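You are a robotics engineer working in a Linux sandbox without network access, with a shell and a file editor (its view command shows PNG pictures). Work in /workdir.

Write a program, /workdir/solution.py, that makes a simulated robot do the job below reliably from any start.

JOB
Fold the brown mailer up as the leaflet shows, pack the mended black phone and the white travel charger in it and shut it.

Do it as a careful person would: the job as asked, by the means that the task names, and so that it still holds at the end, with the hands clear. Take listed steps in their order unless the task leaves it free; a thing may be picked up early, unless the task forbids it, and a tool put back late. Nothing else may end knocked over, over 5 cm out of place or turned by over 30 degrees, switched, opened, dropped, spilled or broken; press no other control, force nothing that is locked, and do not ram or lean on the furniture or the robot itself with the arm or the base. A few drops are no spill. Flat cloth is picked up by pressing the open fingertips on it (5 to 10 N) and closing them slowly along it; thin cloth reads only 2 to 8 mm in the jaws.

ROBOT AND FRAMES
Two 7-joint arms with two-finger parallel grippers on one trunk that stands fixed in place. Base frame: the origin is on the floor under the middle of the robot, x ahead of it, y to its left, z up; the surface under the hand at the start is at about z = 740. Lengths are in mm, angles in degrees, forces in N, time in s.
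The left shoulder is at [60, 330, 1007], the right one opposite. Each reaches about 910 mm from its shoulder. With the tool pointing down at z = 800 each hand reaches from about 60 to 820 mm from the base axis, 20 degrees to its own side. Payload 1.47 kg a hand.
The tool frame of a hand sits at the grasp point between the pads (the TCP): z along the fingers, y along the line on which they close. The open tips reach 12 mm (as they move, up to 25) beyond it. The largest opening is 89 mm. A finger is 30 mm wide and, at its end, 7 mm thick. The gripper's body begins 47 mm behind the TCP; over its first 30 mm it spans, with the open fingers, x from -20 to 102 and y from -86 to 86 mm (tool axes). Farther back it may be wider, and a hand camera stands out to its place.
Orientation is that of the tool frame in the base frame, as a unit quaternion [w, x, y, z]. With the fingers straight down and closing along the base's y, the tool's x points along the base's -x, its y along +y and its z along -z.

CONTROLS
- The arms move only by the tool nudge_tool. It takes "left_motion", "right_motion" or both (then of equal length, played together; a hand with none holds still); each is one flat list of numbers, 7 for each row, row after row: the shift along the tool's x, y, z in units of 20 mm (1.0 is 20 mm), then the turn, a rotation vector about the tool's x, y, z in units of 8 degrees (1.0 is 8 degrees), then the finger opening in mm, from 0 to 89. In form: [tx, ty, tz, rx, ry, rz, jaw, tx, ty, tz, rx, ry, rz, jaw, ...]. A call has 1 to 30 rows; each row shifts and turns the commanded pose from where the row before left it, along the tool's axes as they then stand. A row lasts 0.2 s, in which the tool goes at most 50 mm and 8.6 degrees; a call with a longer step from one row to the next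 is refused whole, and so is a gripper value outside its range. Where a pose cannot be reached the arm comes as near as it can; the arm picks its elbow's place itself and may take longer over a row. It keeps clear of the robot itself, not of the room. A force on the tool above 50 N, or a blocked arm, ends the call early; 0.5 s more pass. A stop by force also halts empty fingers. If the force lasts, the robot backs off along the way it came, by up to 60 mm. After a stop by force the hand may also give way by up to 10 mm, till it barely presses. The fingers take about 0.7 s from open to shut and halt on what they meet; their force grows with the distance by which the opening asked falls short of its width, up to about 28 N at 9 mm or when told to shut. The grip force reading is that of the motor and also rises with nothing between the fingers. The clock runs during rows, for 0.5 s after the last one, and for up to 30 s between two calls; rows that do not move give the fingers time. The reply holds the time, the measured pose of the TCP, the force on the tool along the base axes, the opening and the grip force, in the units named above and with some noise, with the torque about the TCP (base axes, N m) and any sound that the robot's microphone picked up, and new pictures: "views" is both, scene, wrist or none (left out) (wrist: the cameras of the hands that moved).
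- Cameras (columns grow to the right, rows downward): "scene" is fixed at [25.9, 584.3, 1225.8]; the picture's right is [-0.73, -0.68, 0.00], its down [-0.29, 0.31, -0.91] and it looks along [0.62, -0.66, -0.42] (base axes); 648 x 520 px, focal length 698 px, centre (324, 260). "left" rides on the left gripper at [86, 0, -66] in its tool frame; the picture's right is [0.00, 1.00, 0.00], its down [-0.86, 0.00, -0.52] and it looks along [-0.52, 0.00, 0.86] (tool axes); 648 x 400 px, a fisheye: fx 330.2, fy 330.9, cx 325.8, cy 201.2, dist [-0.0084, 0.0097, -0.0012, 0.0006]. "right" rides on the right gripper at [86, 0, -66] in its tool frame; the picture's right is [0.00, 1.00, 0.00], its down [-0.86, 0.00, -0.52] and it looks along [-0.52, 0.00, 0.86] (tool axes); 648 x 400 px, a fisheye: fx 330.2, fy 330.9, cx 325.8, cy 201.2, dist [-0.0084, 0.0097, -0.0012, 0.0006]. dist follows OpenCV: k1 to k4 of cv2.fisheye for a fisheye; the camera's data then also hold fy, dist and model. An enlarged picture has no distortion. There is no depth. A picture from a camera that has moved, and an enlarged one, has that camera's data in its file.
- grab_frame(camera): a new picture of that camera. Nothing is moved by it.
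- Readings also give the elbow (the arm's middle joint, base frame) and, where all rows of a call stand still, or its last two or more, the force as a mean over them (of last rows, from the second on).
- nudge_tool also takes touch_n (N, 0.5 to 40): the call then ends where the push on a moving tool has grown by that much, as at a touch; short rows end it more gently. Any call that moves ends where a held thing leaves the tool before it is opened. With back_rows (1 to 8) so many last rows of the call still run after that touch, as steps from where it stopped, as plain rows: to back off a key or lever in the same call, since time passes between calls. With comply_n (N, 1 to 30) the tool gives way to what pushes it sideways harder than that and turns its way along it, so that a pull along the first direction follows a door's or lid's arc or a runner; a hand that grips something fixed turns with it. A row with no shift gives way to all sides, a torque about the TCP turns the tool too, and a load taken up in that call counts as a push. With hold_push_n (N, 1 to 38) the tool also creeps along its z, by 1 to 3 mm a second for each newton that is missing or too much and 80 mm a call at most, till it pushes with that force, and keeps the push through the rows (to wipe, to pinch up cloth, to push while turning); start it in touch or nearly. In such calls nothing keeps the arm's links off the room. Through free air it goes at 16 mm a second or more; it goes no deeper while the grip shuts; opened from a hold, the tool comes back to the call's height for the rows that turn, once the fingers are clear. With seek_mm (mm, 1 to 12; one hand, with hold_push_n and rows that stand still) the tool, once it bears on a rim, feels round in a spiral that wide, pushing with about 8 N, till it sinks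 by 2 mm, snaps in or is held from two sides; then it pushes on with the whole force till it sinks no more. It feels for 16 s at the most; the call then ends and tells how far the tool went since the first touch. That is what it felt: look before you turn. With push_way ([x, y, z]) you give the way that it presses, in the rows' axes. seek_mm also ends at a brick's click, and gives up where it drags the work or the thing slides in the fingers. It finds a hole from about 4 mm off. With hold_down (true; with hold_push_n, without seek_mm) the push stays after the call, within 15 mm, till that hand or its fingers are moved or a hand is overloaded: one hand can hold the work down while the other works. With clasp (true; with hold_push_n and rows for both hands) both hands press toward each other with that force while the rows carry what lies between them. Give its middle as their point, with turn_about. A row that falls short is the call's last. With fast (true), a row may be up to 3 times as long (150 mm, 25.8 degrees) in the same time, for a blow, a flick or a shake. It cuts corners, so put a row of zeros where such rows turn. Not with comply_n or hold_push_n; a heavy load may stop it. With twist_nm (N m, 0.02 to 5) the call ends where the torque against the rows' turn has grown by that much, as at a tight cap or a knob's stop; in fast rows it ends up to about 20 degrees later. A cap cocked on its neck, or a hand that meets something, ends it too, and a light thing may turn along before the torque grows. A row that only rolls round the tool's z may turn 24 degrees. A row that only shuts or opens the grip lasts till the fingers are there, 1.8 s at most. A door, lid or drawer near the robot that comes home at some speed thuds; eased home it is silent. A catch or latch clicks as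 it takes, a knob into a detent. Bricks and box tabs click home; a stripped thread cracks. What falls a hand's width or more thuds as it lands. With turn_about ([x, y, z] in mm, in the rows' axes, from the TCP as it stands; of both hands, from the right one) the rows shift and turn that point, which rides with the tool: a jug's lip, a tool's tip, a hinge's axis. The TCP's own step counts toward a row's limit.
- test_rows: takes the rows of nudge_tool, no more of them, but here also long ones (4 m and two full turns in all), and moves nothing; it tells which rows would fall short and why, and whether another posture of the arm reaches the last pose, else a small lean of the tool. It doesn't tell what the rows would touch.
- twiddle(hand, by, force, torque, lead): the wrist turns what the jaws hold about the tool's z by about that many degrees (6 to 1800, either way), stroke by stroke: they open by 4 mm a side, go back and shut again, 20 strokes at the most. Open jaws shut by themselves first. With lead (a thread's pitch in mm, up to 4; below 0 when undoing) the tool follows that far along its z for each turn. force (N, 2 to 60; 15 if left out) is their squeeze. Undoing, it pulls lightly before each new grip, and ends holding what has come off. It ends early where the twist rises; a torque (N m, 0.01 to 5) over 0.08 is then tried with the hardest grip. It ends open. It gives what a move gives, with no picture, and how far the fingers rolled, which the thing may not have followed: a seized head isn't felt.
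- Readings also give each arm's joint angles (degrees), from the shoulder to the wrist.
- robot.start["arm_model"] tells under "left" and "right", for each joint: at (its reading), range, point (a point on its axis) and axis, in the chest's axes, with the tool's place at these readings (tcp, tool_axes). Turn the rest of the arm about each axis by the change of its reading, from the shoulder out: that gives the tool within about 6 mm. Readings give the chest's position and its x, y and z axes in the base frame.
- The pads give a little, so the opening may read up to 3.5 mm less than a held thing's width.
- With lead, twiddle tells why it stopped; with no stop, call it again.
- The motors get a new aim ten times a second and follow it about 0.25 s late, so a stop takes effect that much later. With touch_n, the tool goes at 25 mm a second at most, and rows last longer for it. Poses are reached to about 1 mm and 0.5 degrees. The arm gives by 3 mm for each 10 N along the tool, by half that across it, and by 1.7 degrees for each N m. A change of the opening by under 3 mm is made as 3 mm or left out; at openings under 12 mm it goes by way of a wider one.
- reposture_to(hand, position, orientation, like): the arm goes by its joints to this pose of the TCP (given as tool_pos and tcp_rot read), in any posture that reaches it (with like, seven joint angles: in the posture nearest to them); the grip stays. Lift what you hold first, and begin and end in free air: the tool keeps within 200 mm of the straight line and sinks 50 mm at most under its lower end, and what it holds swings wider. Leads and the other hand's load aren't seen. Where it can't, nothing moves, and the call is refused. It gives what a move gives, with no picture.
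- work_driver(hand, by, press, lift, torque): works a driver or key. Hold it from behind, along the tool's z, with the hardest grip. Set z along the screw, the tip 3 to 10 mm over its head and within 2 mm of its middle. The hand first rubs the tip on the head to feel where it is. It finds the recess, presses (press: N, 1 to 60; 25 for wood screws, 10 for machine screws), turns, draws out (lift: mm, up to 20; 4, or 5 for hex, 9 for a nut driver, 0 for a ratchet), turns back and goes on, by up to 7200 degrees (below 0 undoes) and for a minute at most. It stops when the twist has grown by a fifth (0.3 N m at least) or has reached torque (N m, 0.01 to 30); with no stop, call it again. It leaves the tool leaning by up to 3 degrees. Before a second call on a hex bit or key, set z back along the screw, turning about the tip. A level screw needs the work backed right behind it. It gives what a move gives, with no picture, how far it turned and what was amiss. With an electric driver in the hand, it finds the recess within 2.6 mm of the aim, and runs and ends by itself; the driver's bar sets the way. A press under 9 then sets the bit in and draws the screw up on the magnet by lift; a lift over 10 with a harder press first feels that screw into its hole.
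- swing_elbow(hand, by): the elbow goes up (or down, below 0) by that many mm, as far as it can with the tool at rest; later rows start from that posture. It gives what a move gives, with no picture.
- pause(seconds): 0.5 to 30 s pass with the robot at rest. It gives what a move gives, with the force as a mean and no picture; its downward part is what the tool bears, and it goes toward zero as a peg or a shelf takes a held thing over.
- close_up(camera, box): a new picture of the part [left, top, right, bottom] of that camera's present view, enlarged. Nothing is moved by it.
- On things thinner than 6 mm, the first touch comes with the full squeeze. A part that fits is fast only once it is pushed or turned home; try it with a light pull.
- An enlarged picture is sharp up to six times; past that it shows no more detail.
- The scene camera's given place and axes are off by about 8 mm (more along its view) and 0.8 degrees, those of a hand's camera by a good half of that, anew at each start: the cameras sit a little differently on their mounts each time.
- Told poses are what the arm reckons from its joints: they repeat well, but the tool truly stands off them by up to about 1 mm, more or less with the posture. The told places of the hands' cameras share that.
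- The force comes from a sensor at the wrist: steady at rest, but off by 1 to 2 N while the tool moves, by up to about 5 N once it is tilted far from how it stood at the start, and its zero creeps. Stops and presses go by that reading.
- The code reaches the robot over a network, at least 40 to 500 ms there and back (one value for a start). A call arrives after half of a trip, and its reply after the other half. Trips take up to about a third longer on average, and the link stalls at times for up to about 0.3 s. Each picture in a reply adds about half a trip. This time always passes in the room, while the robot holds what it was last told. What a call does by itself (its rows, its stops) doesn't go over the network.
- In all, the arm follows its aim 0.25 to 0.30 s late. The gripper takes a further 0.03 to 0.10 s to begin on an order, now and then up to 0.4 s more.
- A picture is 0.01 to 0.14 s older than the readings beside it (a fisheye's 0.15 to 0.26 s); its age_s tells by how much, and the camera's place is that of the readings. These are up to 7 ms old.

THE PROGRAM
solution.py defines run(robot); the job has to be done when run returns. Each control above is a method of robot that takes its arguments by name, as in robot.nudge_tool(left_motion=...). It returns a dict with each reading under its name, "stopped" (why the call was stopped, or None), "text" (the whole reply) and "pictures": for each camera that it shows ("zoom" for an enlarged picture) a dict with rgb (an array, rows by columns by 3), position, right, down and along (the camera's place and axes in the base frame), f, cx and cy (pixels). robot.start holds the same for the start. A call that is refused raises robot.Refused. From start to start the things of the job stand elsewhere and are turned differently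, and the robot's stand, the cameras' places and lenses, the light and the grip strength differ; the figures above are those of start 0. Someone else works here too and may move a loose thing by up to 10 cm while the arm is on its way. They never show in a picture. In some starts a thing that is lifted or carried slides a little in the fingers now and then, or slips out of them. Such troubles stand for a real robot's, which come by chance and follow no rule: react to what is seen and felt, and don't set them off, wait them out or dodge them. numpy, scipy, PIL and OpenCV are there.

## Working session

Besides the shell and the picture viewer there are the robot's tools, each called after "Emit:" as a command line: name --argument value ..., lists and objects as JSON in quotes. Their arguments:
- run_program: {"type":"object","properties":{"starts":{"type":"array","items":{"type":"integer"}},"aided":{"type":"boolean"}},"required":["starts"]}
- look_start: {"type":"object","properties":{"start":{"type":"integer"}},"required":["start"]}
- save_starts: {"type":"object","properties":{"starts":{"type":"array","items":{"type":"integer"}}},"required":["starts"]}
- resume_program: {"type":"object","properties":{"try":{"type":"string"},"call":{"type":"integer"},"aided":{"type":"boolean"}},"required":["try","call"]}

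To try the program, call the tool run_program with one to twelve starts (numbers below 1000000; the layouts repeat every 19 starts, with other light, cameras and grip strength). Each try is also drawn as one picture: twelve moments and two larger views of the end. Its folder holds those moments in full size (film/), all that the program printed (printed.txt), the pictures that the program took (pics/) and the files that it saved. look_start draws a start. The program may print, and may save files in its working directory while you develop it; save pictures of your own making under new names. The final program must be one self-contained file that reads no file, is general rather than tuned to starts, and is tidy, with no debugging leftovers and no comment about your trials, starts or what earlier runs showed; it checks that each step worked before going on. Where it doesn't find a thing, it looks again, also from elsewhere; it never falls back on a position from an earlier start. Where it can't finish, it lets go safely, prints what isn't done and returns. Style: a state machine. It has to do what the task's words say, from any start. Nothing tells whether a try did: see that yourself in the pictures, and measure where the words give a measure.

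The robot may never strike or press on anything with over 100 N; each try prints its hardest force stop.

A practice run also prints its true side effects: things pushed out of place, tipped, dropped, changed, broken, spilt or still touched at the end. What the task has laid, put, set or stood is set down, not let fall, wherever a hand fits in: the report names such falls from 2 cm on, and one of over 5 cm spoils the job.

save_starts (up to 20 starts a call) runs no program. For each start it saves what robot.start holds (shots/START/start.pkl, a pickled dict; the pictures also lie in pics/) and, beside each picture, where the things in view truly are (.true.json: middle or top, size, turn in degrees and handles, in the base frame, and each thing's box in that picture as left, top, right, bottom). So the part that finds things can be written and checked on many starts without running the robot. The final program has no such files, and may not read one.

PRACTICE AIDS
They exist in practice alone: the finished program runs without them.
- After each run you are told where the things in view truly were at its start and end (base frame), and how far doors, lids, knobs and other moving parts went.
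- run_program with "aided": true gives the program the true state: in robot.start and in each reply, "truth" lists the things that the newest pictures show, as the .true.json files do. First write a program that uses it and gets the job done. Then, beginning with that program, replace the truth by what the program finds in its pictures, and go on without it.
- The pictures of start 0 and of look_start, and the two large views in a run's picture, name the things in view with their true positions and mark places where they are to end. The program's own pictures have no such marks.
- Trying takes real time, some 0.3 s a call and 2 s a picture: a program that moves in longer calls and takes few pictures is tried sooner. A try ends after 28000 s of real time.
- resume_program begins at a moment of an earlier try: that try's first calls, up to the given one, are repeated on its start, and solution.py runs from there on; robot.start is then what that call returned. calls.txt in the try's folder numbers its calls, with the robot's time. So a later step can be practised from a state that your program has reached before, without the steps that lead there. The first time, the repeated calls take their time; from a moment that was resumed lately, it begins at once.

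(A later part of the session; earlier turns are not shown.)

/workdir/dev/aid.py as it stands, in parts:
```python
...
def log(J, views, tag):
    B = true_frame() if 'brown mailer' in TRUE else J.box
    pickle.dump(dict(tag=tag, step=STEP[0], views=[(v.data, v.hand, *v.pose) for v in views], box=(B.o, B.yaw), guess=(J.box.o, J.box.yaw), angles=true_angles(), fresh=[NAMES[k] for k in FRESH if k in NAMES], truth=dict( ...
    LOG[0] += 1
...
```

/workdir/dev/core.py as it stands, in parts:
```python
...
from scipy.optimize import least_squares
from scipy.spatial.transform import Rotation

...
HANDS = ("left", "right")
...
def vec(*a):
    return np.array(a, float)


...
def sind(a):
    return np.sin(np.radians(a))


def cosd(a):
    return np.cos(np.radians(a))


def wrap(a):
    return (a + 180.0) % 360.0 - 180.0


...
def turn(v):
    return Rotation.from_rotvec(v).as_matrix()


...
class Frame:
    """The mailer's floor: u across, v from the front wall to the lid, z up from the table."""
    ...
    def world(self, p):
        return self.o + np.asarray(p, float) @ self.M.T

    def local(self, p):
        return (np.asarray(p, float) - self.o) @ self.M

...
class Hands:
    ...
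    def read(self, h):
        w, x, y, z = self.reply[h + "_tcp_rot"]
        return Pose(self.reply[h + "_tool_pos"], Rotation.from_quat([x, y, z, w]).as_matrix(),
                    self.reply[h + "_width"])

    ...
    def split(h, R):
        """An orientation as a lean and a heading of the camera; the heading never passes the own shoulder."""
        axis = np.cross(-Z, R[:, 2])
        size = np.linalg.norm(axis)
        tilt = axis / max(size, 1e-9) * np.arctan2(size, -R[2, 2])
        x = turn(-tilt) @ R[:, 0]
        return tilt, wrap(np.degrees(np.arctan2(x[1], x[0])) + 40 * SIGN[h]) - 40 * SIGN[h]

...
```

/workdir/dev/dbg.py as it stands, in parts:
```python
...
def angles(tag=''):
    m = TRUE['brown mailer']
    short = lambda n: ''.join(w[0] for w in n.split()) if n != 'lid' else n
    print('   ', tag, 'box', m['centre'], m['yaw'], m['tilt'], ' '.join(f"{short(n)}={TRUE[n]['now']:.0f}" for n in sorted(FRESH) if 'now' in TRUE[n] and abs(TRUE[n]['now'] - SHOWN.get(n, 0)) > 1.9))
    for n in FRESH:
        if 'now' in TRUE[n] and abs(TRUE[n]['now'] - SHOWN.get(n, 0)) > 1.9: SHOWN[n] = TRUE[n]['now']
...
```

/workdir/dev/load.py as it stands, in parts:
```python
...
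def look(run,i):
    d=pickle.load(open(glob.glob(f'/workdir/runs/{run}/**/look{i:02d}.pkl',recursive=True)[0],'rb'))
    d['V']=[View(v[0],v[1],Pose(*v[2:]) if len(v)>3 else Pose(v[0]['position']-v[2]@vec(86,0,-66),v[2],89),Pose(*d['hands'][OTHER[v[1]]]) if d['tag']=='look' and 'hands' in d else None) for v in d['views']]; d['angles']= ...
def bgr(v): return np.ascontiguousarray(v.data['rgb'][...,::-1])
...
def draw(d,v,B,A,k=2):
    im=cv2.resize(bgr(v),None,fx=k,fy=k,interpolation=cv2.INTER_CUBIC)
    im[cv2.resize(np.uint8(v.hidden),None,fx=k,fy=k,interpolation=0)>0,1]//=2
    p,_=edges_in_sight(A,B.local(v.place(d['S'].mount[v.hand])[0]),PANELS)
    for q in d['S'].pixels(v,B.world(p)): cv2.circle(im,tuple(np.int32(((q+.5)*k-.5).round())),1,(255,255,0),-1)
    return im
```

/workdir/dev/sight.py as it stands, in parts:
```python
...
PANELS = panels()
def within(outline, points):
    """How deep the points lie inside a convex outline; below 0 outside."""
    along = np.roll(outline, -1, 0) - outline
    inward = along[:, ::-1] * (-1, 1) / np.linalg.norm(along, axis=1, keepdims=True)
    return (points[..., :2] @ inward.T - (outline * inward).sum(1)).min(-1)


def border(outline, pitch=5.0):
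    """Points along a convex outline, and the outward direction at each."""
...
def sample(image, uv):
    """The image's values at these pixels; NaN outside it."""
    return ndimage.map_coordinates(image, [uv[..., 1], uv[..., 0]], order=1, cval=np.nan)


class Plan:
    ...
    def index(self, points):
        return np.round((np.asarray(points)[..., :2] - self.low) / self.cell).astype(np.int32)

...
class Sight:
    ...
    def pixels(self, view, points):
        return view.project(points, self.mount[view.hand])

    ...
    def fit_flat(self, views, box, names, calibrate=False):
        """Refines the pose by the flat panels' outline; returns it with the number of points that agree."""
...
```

```bash
cd /workdir/dev; cat > track.py <<'E'


def placed(angles):
    """The turn and shift that take each panel from the flat blank to its place."""
    folds = turn(np.radians([axis * angles[name] for name, (_, _, axis, _) in PANELS.items()]))
    out = {}
    for fold, (name, (parent, at, _, _)) in zip(folds, PANELS.items()):
        R, t = out.get(parent, (np.eye(3), np.zeros(3)))
        out[name] = R @ fold, t + R @ (at - fold @ at)
    return out


def panel_edges(name):
    """Points on the edges of both faces of a panel, their directions, and the hinge that each lies on."""
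    points, normals = border(PANELS[name][3])
    hinge = np.full(len(points), -1)
    for i, (other, (parent, _, _, outline)) in enumerate(PANELS.items()):
        if name == parent or other == PANELS[name][0]:
            hinge[within(outline, points + normals) > 0] = max(i, list(PANELS).index(name))
    return np.vstack([points, points + 3 * Z]), np.tile(np.cross(Z, normals), (2, 1)), np.tile(hinge, 2)


EDGES = {name: panel_edges(name) for name in PANELS}


def edges_in_sight(angles, eye):
    """Points on the edges that the folded mailer shows to an eye, and their directions."""
    places = placed(angles)
    sharp = np.abs([angles[name] for name in PANELS] + [90]) > 40
    points, ways = [], []
    for name, (R, t) in places.items():
        p, way, hinge = EDGES[name]
        points.append(p[sharp[hinge]] @ R.T + t)
        ways.append(way[sharp[hinge]] @ R.T)
    points, ways = np.vstack(points), np.vstack(ways)
    for name, (R, t) in places.items():
        a, b = (points - t) @ R, (eye - t) @ R
        k = (1.5 - a[:, 2]) / (b[2] - a[:, 2])
        seen = (k < 0) | (k > 1) | (within(PANELS[name][3], a + k[:, None] * (b - a)) < 0.05)
        points, ways = points[seen], ways[seen]
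    return points, ways


def edge_maps(view):
    """For twelve directions, how much each pixel looks like an edge that runs that way."""
    x, y = np.meshgrid(*[np.arange(-7, 8)] * 2)
    red, _, blue = np.moveaxis(np.log(view.rgb + 10), -1, 0)
    channels, maps = (np.log(view.rgb.mean(-1) + 10), 2 * (blue - red)), []
    for a in range(0, 180, 15):
        along, across = x * cosd(a) + y * sind(a), y * cosd(a) - x * sind(a)
        kernel = across * np.exp(-0.5 * ((along / 2.5) ** 2 + (across / 0.8) ** 2))
        step = np.hypot(*(cv2.filter2D(c, -1, 2 * kernel / np.abs(kernel).sum()) for c in channels))
        step = step ** 2 / (step ** 2 + 0.1 * step + 0.04 ** 2)
        maps.append(np.where(view.hidden, 0, step - cv2.GaussianBlur(step, (0, 0), 4) - 0.05))
    return np.float32(maps)


class Match:
    """Fits the mailer's pose and the angles of its flaps to the edges in some views."""

    def __init__(self, sight, views, box, angles):
        self.sight, self.views, self.box, self.angles = sight, views, box, dict(angles)
        self.sharp = [edge_maps(view) for view in views]
        self.soft = [ndimage.gaussian_filter(np.maximum(m, 0), (0, 2.5, 2.5)) for m in self.sharp]

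    def edges(self, angles):
        """For each view the edges' points, their directions in the picture, and weights that count no place twice."""
        out = []
        for view in self.views:
            points, ways = edges_in_sight(angles, self.box.local(view.place(self.sight.mount[view.hand])[0]))
            a, b = self.sight.pixels(view, self.box.world([points, points + ways]))
            way = np.arctan2(*(b - a).T[::-1])
            marks = np.c_[a, 3 * np.cos(2 * way), 3 * np.sin(2 * way)]
            i, j = cKDTree(marks).query_pairs(7, output_type="ndarray").T
            near = np.exp(-((marks[i] - marks[j]) ** 2).sum(1) / 12)
            out.append((points, np.degrees(way), 1 / (1 + np.bincount(np.r_[i, j], np.r_[near, near], len(a)))))
        return out

    def score(self, edges, maps, shifts=np.zeros((1, 3)), turned=0.0):
        total, box = 0, Frame(self.box.o, self.box.yaw + turned)
        for view, layers, (points, way, weight) in zip(self.views, maps, edges):
            uv = self.sight.pixels(view, box.world(points) + shifts[:, None])
            layer = np.broadcast_to(np.round((way - turned) / 15) % 12, uv.shape[:2])
            total = total + ndimage.map_coordinates(layers, [layer, uv[..., 1], uv[..., 0]], order=1) @ weight
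        return total

    def place(self, span, step):
        """Moves the mailer to the best pose within `span` mm."""
        edges = [[a[::1 + int(step / 2.5)] for a in e] for e in self.edges(self.angles)]
        steps = np.arange(-span, span + step / 2, step)
        shifts, turns = np.array([(x, y, 0) for x in steps for y in steps]), 0.6 * steps[np.abs(steps) < 70]
        scores = np.array([self.score(edges, self.soft if step > 2 else self.sharp, shifts, a) for a in turns])
        i, j = np.unravel_index(scores.argmax(), scores.shape)
        self.box = Frame(self.box.o + shifts[j], self.box.yaw + turns[i])

    def fold(self, name, options):
        """Turns a flap to the best of these angles; it stays as it is where the views do not tell."""
        trials = [{name: a} for a in [self.angles[name], *options]]
        if name.endswith("wall") and len(options) > 9:
            trials += [{name: a, name[:-4] + "ridge": b, name[:-4] + "lining": b} for a in range(0, 91, 10) for b in (0, 30, 60, 90)]
        self.curve = [self.score(self.edges({**self.angles, **t}), self.sharp)[0] - 0.015 * abs(t[name] - self.angles[name]) for t in trials]
        self.angles.update(trials[np.argmax(self.curve)])

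    def fit(self, doubtful, span):
        """Searches this far, and all angles of the doubtful flaps; returns how well the edges agree."""
        if span > 15:
            self.place(span, 6)
        self.place(15, 3)
        for name in filter(doubtful.__contains__, PANELS):
            self.place(3, 1.5)
            self.fold(name, range(0 if PANELS[name][0] == "base" else -42, 121, 3))
        for step in (3.0, 1.0):
            self.place(3 * step, step / 1.5)
            for name in list(PANELS)[1:]:
                if name in doubtful or name in ("back", "front", "lid") or "ear" in name:
                    self.fold(name, self.angles[name] + step * vec(-3, -2, -1, 1, 2, 3))
        self.place(0.8, 0.4)
        edges = self.edges(self.angles)
        seen = sum((sample(np.float32(~view.hidden), self.sight.pixels(view, self.box.world(points))) > 0.5) @ weight
                   for view, (points, _, weight) in zip(self.views, edges))
        return self.score(edges, self.sharp)[0] / max(seen, 80)
E
sed -i 's/^from scipy.spatial.transform import Rotation/from scipy.spatial import cKDTree\nfrom scipy.spatial.transform import Rotation/' core.py
sed -i '/self.rawlight/d' sight.py; sed -i 's/\[0\]),PANELS)/[0]))/' load.py
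cat > /tmp/t4.py <<'E'
exec(open('/workdir/dev/load.py').read())
from multiprocessing import Pool
cv2.setNumThreads(1)
mode=sys.argv[1]
ear=lambda h:{h+' back ear':88,h+' front ear':88}
wall=lambda h:{h+' wall':90,h+' ridge':90,h+' lining':90}
EXP={'raise_tuck':{'tuck':27},'back_wall':{'back':90,'lid':-12,'left back ear':-28,'right back ear':-28},'front_wall':{'front':86,'back':80},'turn_box':{'front':90},
'right_ears':{**ear('right'),'back':89},'left_ears':ear('left'),'left_wall':wall('left'),'right_wall':wall('right'),'lid_flaps':{'right wing':90},'last_wing':{'left wing':90},'shut':{'lid':90}}
def one(a):
    run,i=a
    d=look(run,i)
    if d['tag']!='look': return None
    V=[v for v in d['V'] if 'dist' in v.data]
    rng=np.random.default_rng(i); B,A=d['B'],d['angles']
    exp=EXP.get(d['step'],{})
    A0={k:(v+rng.uniform(-3,3) if v>15 or v<-5 else v) for k,v in A.items()}; A0.update(exp)
    if mode=='far':
        a=rng.uniform(0,360); F=Frame(B.o+rng.uniform(50,100)*vec(cosd(a),sind(a),0),B.yaw+rng.uniform(-25,25))
    else: F=Frame(B.o+(*rng.uniform(-9,9,2),0),B.yaw+rng.uniform(-3,3))
    t=time.time(); M=Match(d['S'],V,F,A0); doubt=[k for k in exp if 'ridge' not in k and 'lining' not in k]
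    q=M.fit(doubt,15); q0=q
    if mode=='far':
        M=Match(d['S'],V,F,A0); q=M.fit(doubt,126)
    F=M.box
    bad={k:(round(A[k]),round(M.angles[k])) for k in PANELS if abs(A[k]-M.angles[k])>6}
    return run,i,d['step'],len(V),bad,*B.local(F.o)[:2],wrap(F.yaw-B.yaw),q,q0,time.time()-t
jobs=[(r,i) for r in ('037_start6','037_start8','037_start12') for i in range(len(glob.glob(f'/workdir/runs/{r}/look*.pkl'))-4)]+[('038_start6',i) for i in range(8)]
if mode=='far': jobs=jobs[::2]
R=[r for r in Pool(2).map(one,jobs,1) if r]
E=np.array([r[5:] for r in R])
for r in R:
    if r[4] or max(abs(r[5]),abs(r[6]))>2.2 or abs(r[7])>1.2 or r[8]<.1: print(*r[:5],np.array(r[5:]))
print(len(R),'mean',E.mean(0),'sd',E.std(0),'min',E.min(0),'max',E.max(0),sep='\n')
E
time OMP_NUM_THREADS=1 python3 /tmp/t4.py near; time OMP_NUM_THREADS=1 python3 /tmp/t4.py far
```

```text
037_start6 13 left_ears 1 {} [ 0.4  -2.65  0.38  0.17  0.17  1.29]
037_start6 20 phone 1 {'left back ear': (89, 100), 'left front ear': (89, 98)} [-0.46 -0.95  0.08  0.14  0.14  0.95]
037_start6 23 charger 1 {'right back ear': (89, 99), 'right front ear': (89, 99)} [ 0.74 -0.49  0.24  0.16  0.16  0.96]
037_start6 25 lid_flaps 1 {'left back ear': (89, 100)} [-1.54 -1.49 -0.01  0.14  0.14  1.35]
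037_start6 26 lid_flaps 1 {'right back ear': (89, 100)} [ 0.34 -1.06  0.14  0.16  0.16  1.34]
037_start6 27 lid_flaps 1 {'right back ear': (89, 100), 'right front ear': (89, 100)} [ 1.2  -0.56  0.06  0.11  0.11  1.43]
037_start6 28 lid_flaps 2 {'left back ear': (89, 99)} [-1.39 -1.42 -0.24  0.13  0.13  2.7 ]
037_start8 7 back_wall 2 {} [ 2.22  0.77 -0.77  0.15  0.15  2.79]
037_start8 14 left_wall 1 {} [-0.41 -2.87 -0.04  0.19  0.19  1.23]
037_start8 18 phone 2 {'right front ear': (89, 100)} [ 0.15 -2.07 -0.13  0.14  0.14  1.8 ]
037_start8 20 phone 1 {'left back ear': (89, 100)} [-1.9  -1.85 -0.32  0.16  0.16  0.93]
037_start8 23 charger 1 {'right back ear': (89, 99)} [ 0.91 -2.46 -0.16  0.15  0.15  0.93]
037_start8 24 charger 2 {} [ 0.04 -3.39  0.09  0.13  0.13  1.85]
037_start8 25 lid_flaps 1 {'left back ear': (89, 80)} [-0.97 -2.06 -0.75  0.11  0.11  1.34]
037_start8 26 lid_flaps 1 {'right back ear': (89, 100)} [ 0.7  -2.89 -0.36  0.11  0.11  1.26]
037_start8 27 lid_flaps 1 {'right back ear': (89, 98)} [ 1.86 -0.43 -0.28  0.08  0.08  1.21]
037_start8 28 lid_flaps 2 {'left back ear': (89, 96), 'left front ear': (89, 97)} [-0.79 -1.56 -0.98  0.1   0.1   2.71]
037_start12 14 right_wall 1 {'lid': (-11, -1), 'right wall': (0, 90), 'right ridge': (0, 90), 'right lining': (0, 90)} [-8.96 -0.64 -0.58  0.07  0.07  1.29]
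037_start12 15 right_wall 1 {'right back ear': (89, 100), 'right front ear': (89, 100)} [-0.49 -0.6  -0.82  0.19  0.19  1.31]
037_start12 18 phone 1 {'right front ear': (89, 97)} [ 1.12 -0.07  0.27  0.16  0.16  1.01]
037_start12 22 charger 2 {} [ 2.35 -0.23  0.33  0.15  0.15  1.91]
037_start12 23 lid_flaps 1 {'right back ear': (89, 99)} [ 0.49 -0.71 -0.41  0.16  0.16  1.27]
037_start12 25 lid_flaps 1 {'left back ear': (89, 98)} [-1.76 -1.31 -0.42  0.12  0.12  1.45]
038_start6 0 lid_flaps 1 {'right back ear': (0, 8)} [-1.2  -0.34 -0.39  0.14  0.14  1.31]
038_start6 1 lid_flaps 1 {'right front ear': (89, 99)} [ 0.91 -1.33  0.08  0.17  0.17  1.4 ]
038_start6 2 lid_flaps 1 {'right back ear': (89, 101)} [ 0.08 -0.9  -0.3   0.13  0.13  1.4 ]
038_start6 4 last_wing 1 {'left wing': (0, 75)} [ 0.97 20.58 -0.01  0.03  0.03  1.36]
038_start6 5 last_wing 1 {'left back ear': (89, 99), 'left front ear': (89, 81)} [-1.87  7.28 -2.14  0.06  0.06  1.3 ]
038_start6 6 last_wing 2 {'right front ear': (89, 101)} [-0.5   0.2  -0.2   0.11  0.11  2.87]
79
mean
[-0.06 -0.37 -0.19  0.16  0.16  1.62]
sd
[1.37 2.75 0.36 0.04 0.04 0.57]
min
[-8.96 -3.39 -2.14  0.03  0.03  0.92]
max
[ 2.35 20.58  0.61  0.24  0.24  2.91]
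037_start6 6 raise_tuck 1 {} [-2.44 -0.6  -0.48  0.18 -0.01  2.91]
037_start6 20 phone 1 {'left back ear': (89, 100), 'left front ear': (89, 96)} [-0.61 -0.82  0.11  0.14 -0.02  3.71]
037_start6 26 lid_flaps 1 {'right back ear': (89, 100)} [ 0.66 -1.37  0.22  0.15  0.    4.39]
037_start6 28 lid_flaps 2 {'front': (90, 83), 'left back ear': (89, 99)} [-1.02  5.76 -1.07  0.07 -0.01  8.57]
037_start8 7 back_wall 2 {} [ 2.45  0.55 -0.64  0.15  0.    7.92]
037_start8 23 charger 1 {'right back ear': (89, 99)} [ 0.84 -2.23 -0.19  0.15 -0.02  3.85]
037_start8 25 lid_flaps 1 {'left front ear': (89, 81)} [-0.56 -1.54 -0.87  0.1  -0.01  5.14]
037_start8 27 lid_flaps 1 {'right back ear': (89, 98)} [ 1.88 -1.96 -0.16  0.08  0.    4.21]
037_start12 10 left_ears 1 {'lid': (-12, -20), 'left back ear': (-28, -10), 'left front ear': (-13, 66), 'right back ear': (88, 98)} [153.37 168.48   5.47   0.03   0.04   4.03]
037_start12 14 right_wall 1 {'lid': (-11, -1), 'right wall': (0, 90), 'right ridge': (0, 90), 'right lining': (0, 90)} [-9.15 -0.8  -0.76  0.07 -0.02  3.99]
037_start12 18 phone 1 {'right front ear': (89, 97)} [ 1.24  0.08  0.3   0.16 -0.03  3.57]
037_start12 24 lid_flaps 1 {'left back ear': (90, 81), 'right back ear': (89, 103)} [ 0.07 -0.93  0.2   0.17 -0.03  4.49]
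038_start6 1 lid_flaps 1 {'right front ear': (89, 99)} [ 1.06 -1.2   0.4   0.17  0.01  4.29]
038_start6 5 last_wing 1 {} [152.41  11.22  -0.27   0.04   0.01   4.29]
40
mean
[ 7.55  4.03 -0.03  0.16 -0.01  5.39]
sd
[33.39 26.42  0.94  0.05  0.01  1.78]
min
[-9.15 -2.23 -1.07  0.03 -0.04  2.9 ]
max
[153.37 168.48   5.47   0.24   0.04   9.21]
real	1m6.631s
user	2m10.073s
sys	0m1.229s

real	1m51.421s
user	3m34.409s
sys	0m1.520s
```

```bash
cd /workdir/dev; cat > /tmp/t1.py <<'E'
exec(open('/workdir/dev/load.py').read())
ims=[]
for r,i,fix in (('038_start6',4,{}),('038_start6',5,{'left wing':89}),('037_start8',27,{})):
    d=look(r,i); v=d['V'][0]; A={**d['angles'],**fix}; print({k:round(a) for k,a in A.items()})
    im=draw(d,v,d['B'],A,2); c=np.int32(d['S'].pixels(v,d['B'].world((0,10,70)))*2).clip((250,250),(1046,550))
    ims.append(im[c[1]-250:c[1]+250,c[0]-250:c[0]+250])
cv2.imwrite('/tmp/m.png',np.hstack(ims))
E
python3 /tmp/t1.py
```

```text
{'base': 0, 'back': 90, 'front': 90, 'lid': -12, 'tuck': 87, 'left back ear': 89, 'left front ear': 89, 'left wing': 0, 'left wall': 90, 'left ridge': 90, 'left lining': 89, 'right back ear': 89, 'right front ear': 89, 'right wing': 91, 'right wall': 90, 'right ridge': 91, 'right lining': 88}
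{'base': 0, 'back': 90, 'front': 90, 'lid': -13, 'tuck': 87, 'left back ear': 89, 'left front ear': 89, 'left wing': 89, 'left wall': 90, 'left ridge': 90, 'left lining': 89, 'right back ear': 89, 'right front ear': 89, 'right wing': 91, 'right wall': 90, 'right ridge': 91, 'right lining': 88}
{'base': 0, 'back': 90, 'front': 90, 'lid': 0, 'tuck': 66, 'left back ear': 89, 'left front ear': 89, 'left wing': 0, 'left wall': 90, 'left ridge': 90, 'left lining': 89, 'right back ear': 89, 'right front ear': 89, 'right wing': 99, 'right wall': 90, 'right ridge': 92, 'right lining': 87}
```

View /tmp/m.png

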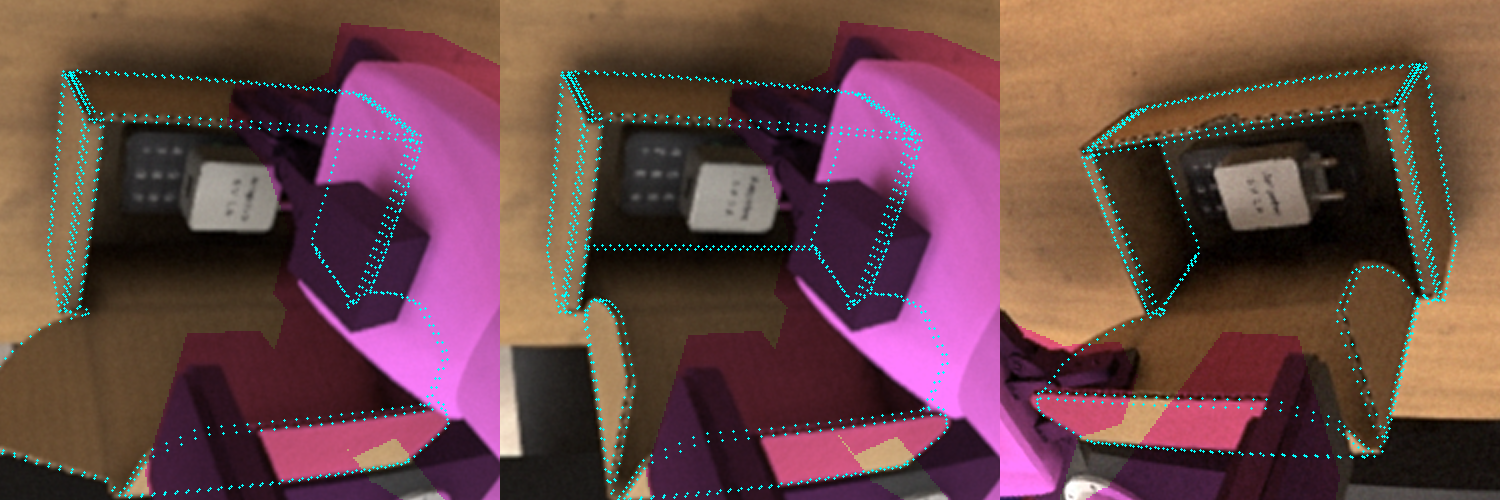

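```bash
cd /workdir/dev; python3 - <<'E'
s=open('track.py').read()
s=s.replace("seen = (k < 0) |","seen = (k < 0.002) |")
a=s.index("class Match:")
s=s[:a]+'''class Match:
    """Fits the mailer's pose and the angles of its flaps to the edges in some views."""

    def __init__(self, sight, views):
        self.sight, self.views = sight, views
        self.maps = [edge_maps(view) for view in views]

    def edges(self, box, angles):
        """For each view the edges' points, their directions in the picture, and weights that count no place twice."""
        out = []
        for view in self.views:
            points, ways = edges_in_sight(angles, box.local(view.place(self.sight.mount[view.hand])[0]))
            a, b = self.sight.pixels(view, box.world([points, points + ways]))
            way = np.arctan2(*(b - a).T[::-1])
            marks = np.c_[a, 3 * np.cos(2 * way), 3 * np.sin(2 * way)]
            i, j = cKDTree(marks).query_pairs(7, output_type="ndarray").T
            near = np.exp(-((marks[i] - marks[j]) ** 2).sum(1) / 12)
            out.append((points, np.degrees(way), 1 / (1 + np.bincount(np.r_[i, j], np.r_[near, near], len(a)))))
        return out

    def scores(self, maps, edges, box, steps=np.zeros(1)):
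        """How well the edges agree with the maps, for each turn and shift of the mailer by these steps."""
        shifts, out = np.stack(np.meshgrid(steps, steps, [0], indexing="ij"), -1), []
        for turned in 0.6 * steps[np.abs(steps) < 70]:
            total = 0
            for view, layers, (points, way, weight) in zip(self.views, maps, edges):
                uv = self.sight.pixels(view, Frame(box.o, box.yaw + turned).world(points) + shifts)
                layer = np.broadcast_to(np.round((way - turned) / 15) % 12, uv.shape[:-1])
                total = total + ndimage.map_coordinates(layers, [layer, uv[..., 1], uv[..., 0]], order=1) @ weight
            out.append(total)
        return np.array(out)

    def poses(self, box, angles, span, step):
        """The poses within `span` mm that match better than those next to them, the best first."""
        maps = self.maps if step < 3 else [ndimage.gaussian_filter(np.maximum(m, 0), (0, 2.5, 2.5)) for m in self.maps]
        steps = np.arange(-span, span + step / 2, step)
        scores = self.scores(maps, [[a[::1 + (span > 5)] for a in e] for e in self.edges(box, angles)], box, steps)
        peaks = sorted(zip(*np.nonzero(scores == ndimage.maximum_filter(scores, 5))), key=lambda peak: -scores[peak])
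        return [Frame(box.o + (steps[i], steps[j], 0), box.yaw + 0.6 * steps[np.abs(steps) < 70][k]) for k, i, j in peaks]

    def score(self, box, angles):
        return self.scores(self.maps, self.edges(box, angles), box).item()

    def fold(self, box, angles, name, options):
        """Turns a flap to the best of these angles; it stays as it is where the views do not tell."""
        trials = [{**angles, name: a} for a in [angles[name], *options]]
        return max(trials, key=lambda trial: self.score(box, trial) - 0.015 * abs(trial[name] - angles[name]))

    def refine(self, box, angles, doubtful):
        box = self.poses(box, angles, 12, 1.5)[0]
        free = [name for name in PANELS if name in doubtful or name in ("back", "front", "lid")
                or "ear" in name and angles[name.split()[0] + " wall"] < 45]
        for name in filter(doubtful.__contains__, free):
            angles = self.fold(box, angles, name, range(0 if name.endswith(("wall", "back", "front")) else -42, 121, 3))
        for step in (2.4, 0.8):
            box = self.poses(box, angles, 1.5 * step, step / 2)[0]
            for name in free:
                angles = self.fold(box, angles, name, angles[name] + step * vec(-3, -2, -1, 1, 2, 3))
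        return box, angles

    def fit(self, box, beliefs, doubtful, wide):
        """The best fit from any of the believed sets of angles: pose, angles, and agreement per edge point in sight."""
        starts = [(box, angles) for angles in beliefs]
        if wide:
            starts = [(self.poses(pose, angles, 6, 1.5)[0], angles) for angles in beliefs
                      for pose in self.poses(box, angles, 126, 6)[:8]]
            starts = sorted(starts, key=lambda start: -self.score(*start))[:2]
        box, angles = max((self.refine(*start, doubtful) for start in starts), key=lambda fit: self.score(*fit))
        seen = sum((sample(np.float32(~view.hidden), self.sight.pixels(view, box.world(points))) > 0.5) @ weight
                   for view, (points, _, weight) in zip(self.views, self.edges(box, angles)))
        return box, angles, self.score(box, angles) / max(seen, 80)
'''
open('track.py','w').write(s)
s=open('/tmp/t4.py').read()
a=s.index("    t=time.time(); M="); b=s.index("    bad=")
s=s[:a]+'''    t=time.time(); M=Match(d['S'],V); doubt=[k for k in exp if 'ridge' not in k and 'lining' not in k]
    beliefs=[A0]+([{**A0,**{k:0 for k in exp if k!='back' or d['step']=='back_wall'}}] if exp else [])
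    F1,A1,q=M.fit(F,beliefs,doubt,False); q0=q
    if mode=='far':
        if len(V)<2: return None
        F1,A1,q=M.fit(F,beliefs,doubt,True)
    F=F1; M.angles=A1
'''+s[b:]
s=s.replace("if mode=='far': jobs=jobs[::2]\n","")
open('/tmp/t4.py','w').write(s)
E
time OMP_NUM_THREADS=1 python3 /tmp/t4.py near; time OMP_NUM_THREADS=1 python3 /tmp/t4.py far
```

```text
037_start8 7 back_wall 2 {} [ 2.62  0.51 -0.77  0.15  0.15  5.19]
037_start8 12 left_ears 1 {} [-1.09 -2.92  0.14  0.2   0.2   2.41]
037_start8 14 left_wall 1 {} [-0.41 -3.04  0.04  0.18  0.18  2.27]
037_start8 16 right_wall 1 {} [ 0.45 -2.53 -0.47  0.17  0.17  1.86]
037_start8 18 phone 2 {} [ 0.   -3.17 -0.13  0.12  0.12  1.55]
037_start8 23 charger 1 {} [ 1.3  -2.88 -0.24  0.13  0.13  0.84]
037_start8 24 charger 2 {} [ 0.22 -3.26 -0.05  0.12  0.12  1.49]
037_start8 25 lid_flaps 1 {'right wing': (1, 7)} [-0.61 -2.49 -1.07  0.09  0.09  2.  ]
037_start8 26 lid_flaps 1 {} [ 0.96 -3.04 -0.6   0.1   0.1   1.97]
037_start8 27 lid_flaps 1 {} [ 1.8  -1.1  -0.04  0.06  0.06  1.96]
037_start12 14 right_wall 1 {} [-0.76 -1.24 -1.34  0.19  0.19  1.79]
037_start12 25 lid_flaps 1 {'right wing': (98, 59)} [-2.33 -1.41 -0.56  0.1   0.1   2.05]
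038_start6 4 last_wing 1 {} [ 1.34 -0.26  0.29  0.08  0.08  2.21]
038_start6 5 last_wing 1 {'front': (90, 84)} [-1.2   8.74 -2.06  0.04  0.04  2.21]
038_start6 6 last_wing 2 {} [-0.77 -0.86 -0.12  0.09  0.09  4.38]
038_start6 7 shut 2 {} [ 0.76 -0.62  0.07  0.09  0.09  3.79]
79
mean
[ 0.07 -0.76 -0.16  0.16  0.16  2.34]
sd
[0.96 1.54 0.4  0.04 0.04 1.14]
min
[-2.33 -3.26 -2.06  0.04  0.04  0.7 ]
max
[2.62 8.74 0.7  0.24 0.24 5.19]
037_start8 7 back_wall 2 {} [ 2.61  0.55 -0.8   0.15 -0.02 17.76]
037_start8 18 phone 2 {} [ 0.09 -3.19 -0.28  0.12 -0.04 10.32]
037_start8 24 charger 2 {} [ 0.28 -2.97  0.22  0.12 -0.03  9.93]
038_start6 6 last_wing 2 {} [-1.14 -0.63 -0.03  0.09 -0.03 21.33]
038_start6 7 shut 2 {} [ 0.86 -0.7   0.05  0.09 -0.01 17.4 ]
35
mean
[ 0.19 -0.39 -0.18  0.16 -0.03 13.54]
sd
[0.85 1.14 0.25 0.04 0.01 5.43]
min
[-1.47 -3.19 -0.8   0.09 -0.04  6.2 ]
max
[ 2.61  1.91  0.3   0.24 -0.01 21.85]
real	1m35.496s
user	3m6.368s
sys	0m1.052s

real	4m43.552s
user	9m16.127s
sys	0m3.816s
```

```bash
cd /workdir/dev; cat > /tmp/t5.py <<'E'
exec(open('/workdir/dev/load.py').read())
for run in ('037_start6','037_start8','037_start12','037_start2','036_start18','036_start6','036_start12','036_start2'):
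    d=look(run,0); B=d['B']; S=d['S']; g=Frame(*d['guess'])
    print(run,'survey err world',(g.o-B.o)[:2],wrap(g.yaw-B.yaw).round(2),'yaw',round(B.yaw),B.o[:2],[d['mount'][h] for h in HANDS])
    out=[]
    for v in d['V']:
        F,n=S.fit_flat([v],g,list(PANELS)); M=Match(S,[v]); F2=M.poses(g,d['angles'],3,.5)[0]
        out.append(f"{v.hand[0]}{n}:{(F.o-B.o)[:2].round(1)}/{(F2.o-B.o)[:2].round(1)}")
    print('    ',*out)
E
python3 /tmp/t5.py
```

```text
037_start6 survey err world [1.51 0.39] -0.15 yaw 177 [570.  65.] [array([ 2.63,  6.93, -3.79,  0.33, -0.27, -0.07]), array([-6.82, -2.26, -5.8 , -0.33,  0.03, -0.11])]
     l243:[1.6 0.6]/[1.5 0.4] r248:[1.4 0.1]/[ 1.5 -0.1] l247:[1.7 0.5]/[1.5 0.4] r180:[1.5 0.4]/[1.  0.4] l203:[1.2 0.6]/[1.  0.4] r121:[ 1.6 -0.1]/[ 0.5 -0.1]
037_start8 survey err world [ 0.74 -0.28] -0.11 yaw -80 [420.06 -37.2 ] [array([ 4.11,  4.35, -5.58,  0.1 ,  0.33,  0.06]), array([ 11.98,  -2.71, -10.18,   0.44,  -0.78,   0.17])]
     l244:[ 0.3 -0.7]/[ 0.2 -0.8] r245:[0.3 1.4]/[0.2 1.2] l244:[ 1.1 -1.4]/[ 0.7 -1.3] r186:[0.9 0.6]/[0.7 0.7] l238:[ 1.1 -0.7]/[ 0.7 -0.8] r205:[1.4 0.8]/[1.7 1.2]
037_start12 survey err world [0.08 0.69] -0.09 yaw -74 [464.4 143.2] [array([ 3.96,  1.9 , -0.39,  0.03, -0.23,  0.37]), array([-2.64,  0.43,  4.96, -0.01, -0.06,  0.09])]
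     l242:[-0.1  0.8]/[0.1 0.7] r226:[0.1 0.5]/[0.1 0.7] l192:[0.3 0.3]/[0.6 0.2] r96:[-0.1  0.7]/[0.1 0.7] l211:[0.1 1. ]/[0.1 1.2] r125:[0.1 0.7]/[0.6 0.7]
037_start2 survey err world [1.   0.25] 0.49 yaw -55 [613.2 -90. ] [array([ 0.78, -1.93,  2.26,  0.06,  0.52, -0.54]), array([-2.24,  2.6 ,  3.49, -0.1 , -0.25, -0.19])]
     l237:[1.1 0.1]/[1.5 0.3] r217:[0.9 0.2]/[1.  0.3] l228:[0.9 0.7]/[1.  0.8] r206:[1.2 0.2]/[1.  0.3] l140:[0.9 0.2]/[1.  0.3] r125:[ 1.1 -0.2]/[ 1.  -0.2]
036_start18 survey err world [-0.25  0.73] 0.4 yaw 28 [508.2 -93.2] [array([-1.96, -2.76,  2.24,  0.27, -0.32,  0.3 ]), array([-6.25, -4.25,  5.11,  0.04, -0.42, -0.42])]
     l230:[-1.1 -1. ]/[-1.3 -1.3] r185:[-0.6  1.2]/[-0.8  1.2] l222:[-0.5 -0.4]/[-1.3 -0.3] r238:[-0.1  1.2]/[-0.3  1.2] l220:[ 0.1 -0.1]/[-0.3 -0.3] r210:[0.6 1.3]/[0.7 1.7]
036_start6 survey err world [1.54 0.3 ] -0.15 yaw 177 [570.  65.] [array([ 2.38,  6.79, -4.22,  0.29, -0.23, -0.06]), array([-6.3 , -2.3 , -5.56, -0.33, -0.04, -0.11])]
     l242:[1.6 0.6]/[1.5 0.3] r250:[1.3 0. ]/[ 1.5 -0.2] l248:[1.8 0.5]/[1.5 0.3] r180:[1.7 0.3]/[1.  0.3] l204:[1.3 0.5]/[1.  0.3] r117:[ 1.5 -0.4]/[ 0.  -0.2]
036_start12 survey err world [0.08 0.72] -0.05 yaw -74 [464.4 143.2] [array([ 4.28,  1.91, -0.21,  0.05, -0.26,  0.33]), array([-2.95,  0.17,  4.88, -0.04, -0.03,  0.07])]
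     l241:[-0.   0.8]/[0.1 0.7] r225:[0.1 0.4]/[0.1 0.7] l195:[0.3 0.3]/[0.1 0.7] r96:[-0.1  0.7]/[0.1 1.2] l211:[0.1 0.9]/[0.1 1.2] r131:[0.  0.7]/[0.1 0.7]
036_start2 survey err world [0.84 0.09] 0.41 yaw -55 [613.2 -90. ] [array([ 0.83, -1.62,  2.68,  0.08,  0.48, -0.46]), array([-1.87,  2.74,  3.73, -0.12, -0.28, -0.13])]
     l233:[0.9 0.1]/[1.3 0.1] r216:[0.8 0.1]/[0.8 0.1] l228:[0.6 0.5]/[0.3 0.6] r205:[1.1 0. ]/[0.8 0.1] l142:[ 0.7 -0. ]/[0.8 0.1] r128:[ 0.9 -0.2]/[0.8 0.1]
```

```bash
cd /workdir/dev; cat > /tmp/t6.py <<'E'
exec(open('/workdir/dev/load.py').read())
from scipy.optimize import minimize
run=sys.argv[1]
d0=look(run,0); S=d0['S']
data={h:[] for h in HANDS}
for i in [0]+list(map(int,sys.argv[2:])):
    d=look(run,i)
    for v in d['V']:
        if 'dist' in v.data:
            M=Match(S,[v]); data[v.hand].append((i,M,M.edges(d['B'],d['angles']),d['B'],d['angles']))
for h in HANDS:
    m0=S.mount[h].copy()
    def f(x):
        S.mount[h]=m0+x*(1,1,1,.15,.15,.15); return -sum(M.scores(M.maps,e,B).item() for _,M,e,B,_ in data[h])
    before=[(i,(M.poses(B,A,4,.5)[0].o-B.o)[:2].round(1).tolist()) for i,M,e,B,A in data[h]]
    r=minimize(f,np.zeros(6),method='Nelder-Mead',options=dict(initial_simplex=np.vstack([np.zeros(6),np.eye(6)*1.5]),maxfev=900)); f(r.x)
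    print(h,m0,'->',S.mount[h],f(np.zeros(6)),f(r.x)); print('  ',before); print('  ',[(i,(M.poses(B,A,4,.5)[0].o-B.o)[:2].round(1).tolist()) for i,M,e,B,A in data[h]])
E
python3 /tmp/t6.py 037_start8 5 6 7 8 11 15 18 24;python3 /tmp/t6.py 037_start6 5 6 7 8 11 15 18 24
```

```text
left [ 4.11  4.35 -5.58  0.1   0.33  0.06] -> [ 3.42  2.57 -6.33  0.02  0.33  0.01] -396.99657660603015 -483.03708856281935
   [(0, [0.5, -0.5]), (0, [1.0, -1.5]), (0, [1.0, -1.0]), (5, [0.5, -1.0]), (6, [1.0, -1.5]), (7, [0.5, -0.5]), (8, [0.5, -1.0]), (11, [1.0, -1.0]), (15, [2.0, -0.5]), (18, [2.0, 0.0]), (24, [3.0, -1.5])]
   [(0, [1.5, -2.0]), (0, [-0.5, -2.5]), (0, [0.5, 0.0]), (5, [-0.5, 0.0]), (6, [0.5, 0.0]), (7, [-0.5, 0.5]), (8, [0.0, 0.5]), (11, [0.0, 0.0]), (15, [0.5, -2.0]), (18, [1.0, 0.5]), (24, [2.0, -0.5])]
right [ 11.98  -2.71 -10.18   0.44  -0.78   0.17] -> [  8.16  -5.67 -11.81   0.03  -0.24  -0.34] -247.400661153837 -394.8660047805371
   [(0, [0.5, 1.5]), (0, [0.5, 0.5]), (0, [1.5, 1.0]), (5, [2.0, 2.0]), (7, [3.0, 1.0]), (8, [2.0, 1.0]), (11, [0.5, -0.5]), (15, [2.0, 1.5]), (18, [2.0, 0.5]), (24, [2.0, 1.0])]
   [(0, [-1.0, 3.0]), (0, [-1.0, 0.5]), (0, [0.0, -0.5]), (5, [0.0, 1.0]), (7, [0.5, 0.5]), (8, [-0.5, 0.0]), (11, [0.0, 0.5]), (15, [0.5, 0.5]), (18, [1.0, 0.0]), (24, [0.5, 0.0])]
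left [ 2.63  6.93 -3.79  0.33 -0.27 -0.07] -> [ 3.33  6.76 -4.17  0.31 -0.43 -0.06] -417.6525175941434 -433.1333499125852
   [(0, [1.5, 0.5]), (0, [1.5, 0.5]), (0, [0.5, 0.5]), (5, [0.5, 0.5]), (6, [0.0, -0.5]), (7, [0.0, 0.0]), (8, [0.0, 0.5]), (11, [1.0, 1.0]), (15, [1.0, 0.5]), (18, [1.5, 0.5]), (24, [0.5, 0.5])]
   [(0, [2.0, 0.0]), (0, [1.5, 0.0]), (0, [0.0, 0.5]), (5, [0.0, 0.5]), (6, [-1.0, 0.0]), (7, [0.0, 0.0]), (8, [0.0, 0.5]), (11, [0.5, 1.0]), (15, [0.5, -0.5]), (18, [1.0, 0.5]), (24, [0.0, 0.0])]
right [-6.82 -2.26 -5.8  -0.33  0.03 -0.11] -> [-4.16 -1.66 -5.51 -0.2  -0.41 -0.26] -437.09087947386456 -473.65462370074243
   [(0, [1.5, 0.0]), (0, [1.0, 0.5]), (0, [0.5, 0.0]), (5, [1.0, 0.5]), (7, [0.0, 0.0]), (8, [0.5, -0.5]), (11, [1.5, -0.5]), (15, [1.5, -1.0]), (18, [1.0, -0.5]), (24, [0.5, 0.0])]
   [(0, [1.5, 0.5]), (0, [0.5, 0.5]), (0, [0.5, 0.0]), (5, [0.5, 0.0]), (7, [0.0, 0.0]), (8, [0.0, -0.5]), (11, [0.5, -1.0]), (15, [1.0, -1.0]), (18, [1.0, -0.5]), (24, [0.0, 0.0])]
```

```bash
cd /workdir/dev; sed -i "s/V=\[v for v in d\['V'\] if 'dist' in v.data\]/V=[v for v in d['V'] if ('dist' in v.data)!=(len(sys.argv)>2)]\n    if not V or (len(sys.argv)>2 and d['step'] not in 'phone charger lid_flaps last_wing shut'): return None/" /tmp/t4.py; time OMP_NUM_THREADS=1 python3 /tmp/t4.py near zoom
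```

```text
037_start6 18 phone 2 {} [-1.44 -0.47 -0.37  0.1   0.1   1.44]
037_start6 20 phone 1 {} [-2.36 -0.55 -0.16  0.07  0.07  0.68]
037_start6 23 charger 1 {} [-0.9   0.97  0.    0.09  0.09  0.69]
037_start6 25 lid_flaps 1 {} [-2.36 -1.72  0.01  0.08  0.08  1.67]
037_start6 27 lid_flaps 1 {} [0.46 1.25 0.38 0.08 0.08 1.62]
037_start6 28 lid_flaps 2 {'right wing': (98, -4)} [-1.71  0.16 -0.32  0.07  0.07  3.16]
037_start8 18 phone 2 {} [-0.68 -2.06 -0.61  0.07  0.07  1.43]
037_start8 20 phone 1 {} [-2.67 -0.5  -0.4   0.09  0.09  0.67]
037_start8 21 phone 2 {} [-1.39 -1.92 -0.77  0.08  0.08  1.33]
037_start8 23 charger 1 {} [ 0.94 -1.66  0.    0.09  0.09  0.68]
037_start8 24 charger 2 {} [ 0.26 -2.06  0.19  0.08  0.08  1.36]
037_start8 25 lid_flaps 1 {} [-0.65 -2.89 -0.47  0.06  0.06  1.53]
037_start8 26 lid_flaps 1 {} [ 0.77 -0.72 -0.36  0.06  0.06  1.54]
037_start8 27 lid_flaps 1 {'right wing': (99, 86)} [ 1.8  -1.1  -0.04  0.04  0.04  1.56]
037_start8 28 lid_flaps 2 {} [-1.05 -1.44 -0.32  0.07  0.07  3.25]
037_start12 16 phone 2 {} [ 0.13  0.04 -0.1   0.1   0.1   1.33]
037_start12 18 phone 1 {} [ 0.56 -0.57  0.11  0.08  0.08  0.65]
037_start12 19 phone 2 {} [ 0.26 -0.45 -0.16  0.09  0.09  1.31]
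037_start12 22 charger 2 {} [1.55 1.   0.43 0.08 0.08 1.4 ]
037_start12 23 lid_flaps 1 {} [0.93 0.06 0.53 0.06 0.06 1.45]
037_start12 24 lid_flaps 1 {} [ 0.32 -0.27  0.19  0.1   0.1   1.59]
037_start12 25 lid_flaps 1 {'right wing': (98, 60)} [-2.35 -1.81 -0.5   0.06  0.06  1.66]
037_start12 26 lid_flaps 2 {} [ 0.18  0.85 -0.36  0.09  0.09  3.52]
038_start6 2 lid_flaps 1 {} [-0.18  0.6  -0.04  0.07  0.07  1.66]
038_start6 3 lid_flaps 2 {} [-0.49 -1.81 -0.01  0.09  0.09  3.42]
038_start6 4 last_wing 1 {'left wing': (0, -13)} [ 0.94 -0.26  0.53  0.03  0.03  1.6 ]
038_start6 5 last_wing 1 {} [-2.01  4.94 -1.64  0.04  0.04  1.66]
038_start6 6 last_wing 2 {} [-0.76  1.04 -0.6   0.05  0.05  3.7 ]
038_start6 7 shut 2 {} [0.37 0.08 0.07 0.05 0.05 3.02]
34
mean
[-0.39 -0.37 -0.14  0.08  0.08  1.67]
sd
[1.14 1.4  0.42 0.02 0.02 0.84]
min
[-2.67 -2.89 -1.64  0.03  0.03  0.65]
max
[1.8  4.94 0.53 0.12 0.12 3.7 ]
real	0m30.532s
user	0m59.127s
sys	0m0.707s
```

```bash
cd /workdir/dev; cat > /tmp/t1.py <<'E'
exec(open('/workdir/dev/load.py').read())
ims=[]
for r,i,fix in (('038_start6',5,{'left wing':89}),('037_start12',25,{}),('038_start6',7,{})):
    d=look(r,i); v=d['V'][0]; A={**d['angles'],**fix}; M=Match(d['S'],[v]); B=M.poses(d['B'],A,3,.5)[0]
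    print(M.score(B,A),[(d['B'].local(F.o)[:2].round(1),round(M.score(F,A),1)) for F in M.poses(d['B'],A,12,1.5)[:3]])
    k=3; im=cv2.resize(bgr(v),None,fx=k,fy=k,interpolation=cv2.INTER_CUBIC); im=np.uint8(255*(im/255.)**.7)
    (p,w,wt),=M.edges(B,A); uv=d['S'].pixels(v,B.world(p)); e=ndimage.map_coordinates(M.maps[0],[np.round(w/15)%12,uv[:,1],uv[:,0]],order=1)
    for q,x in zip(uv,e):
        if x!=0: cv2.circle(im,tuple(np.int32(((q+.5)*k-.5).round())),1,(0,255,0) if x>.12 else (255,255,0) if x>0 else (0,0,255),-1)
    c=np.int32(d['S'].pixels(v,d['B'].world((0,10,70)))*k).clip((300,350),(648*k-300,400*k-350))
    ims.append(im[c[1]-350:c[1]+350,c[0]-300:c[0]+300])
cv2.imwrite('/tmp/m.png',np.hstack(ims))
E
python3 /tmp/t1.py
```

```text
14.022671259123317 [(array([0., 0.]), 13.6), (array([-9.,  0.]), -1.9), (array([10.5, -0. ]), -2.1)]
35.14416178654582 [(array([0., 0.]), 32.3), (array([ 7.5, -0.4]), 4.2), (array([ -0.7, -12. ]), 2.3)]
19.157365514540725 [(array([ 1.5, -1.5]), 18.7), (array([-6. , -1.5]), 5.3), (array([  1.4, -12. ]), -3.9)]
```

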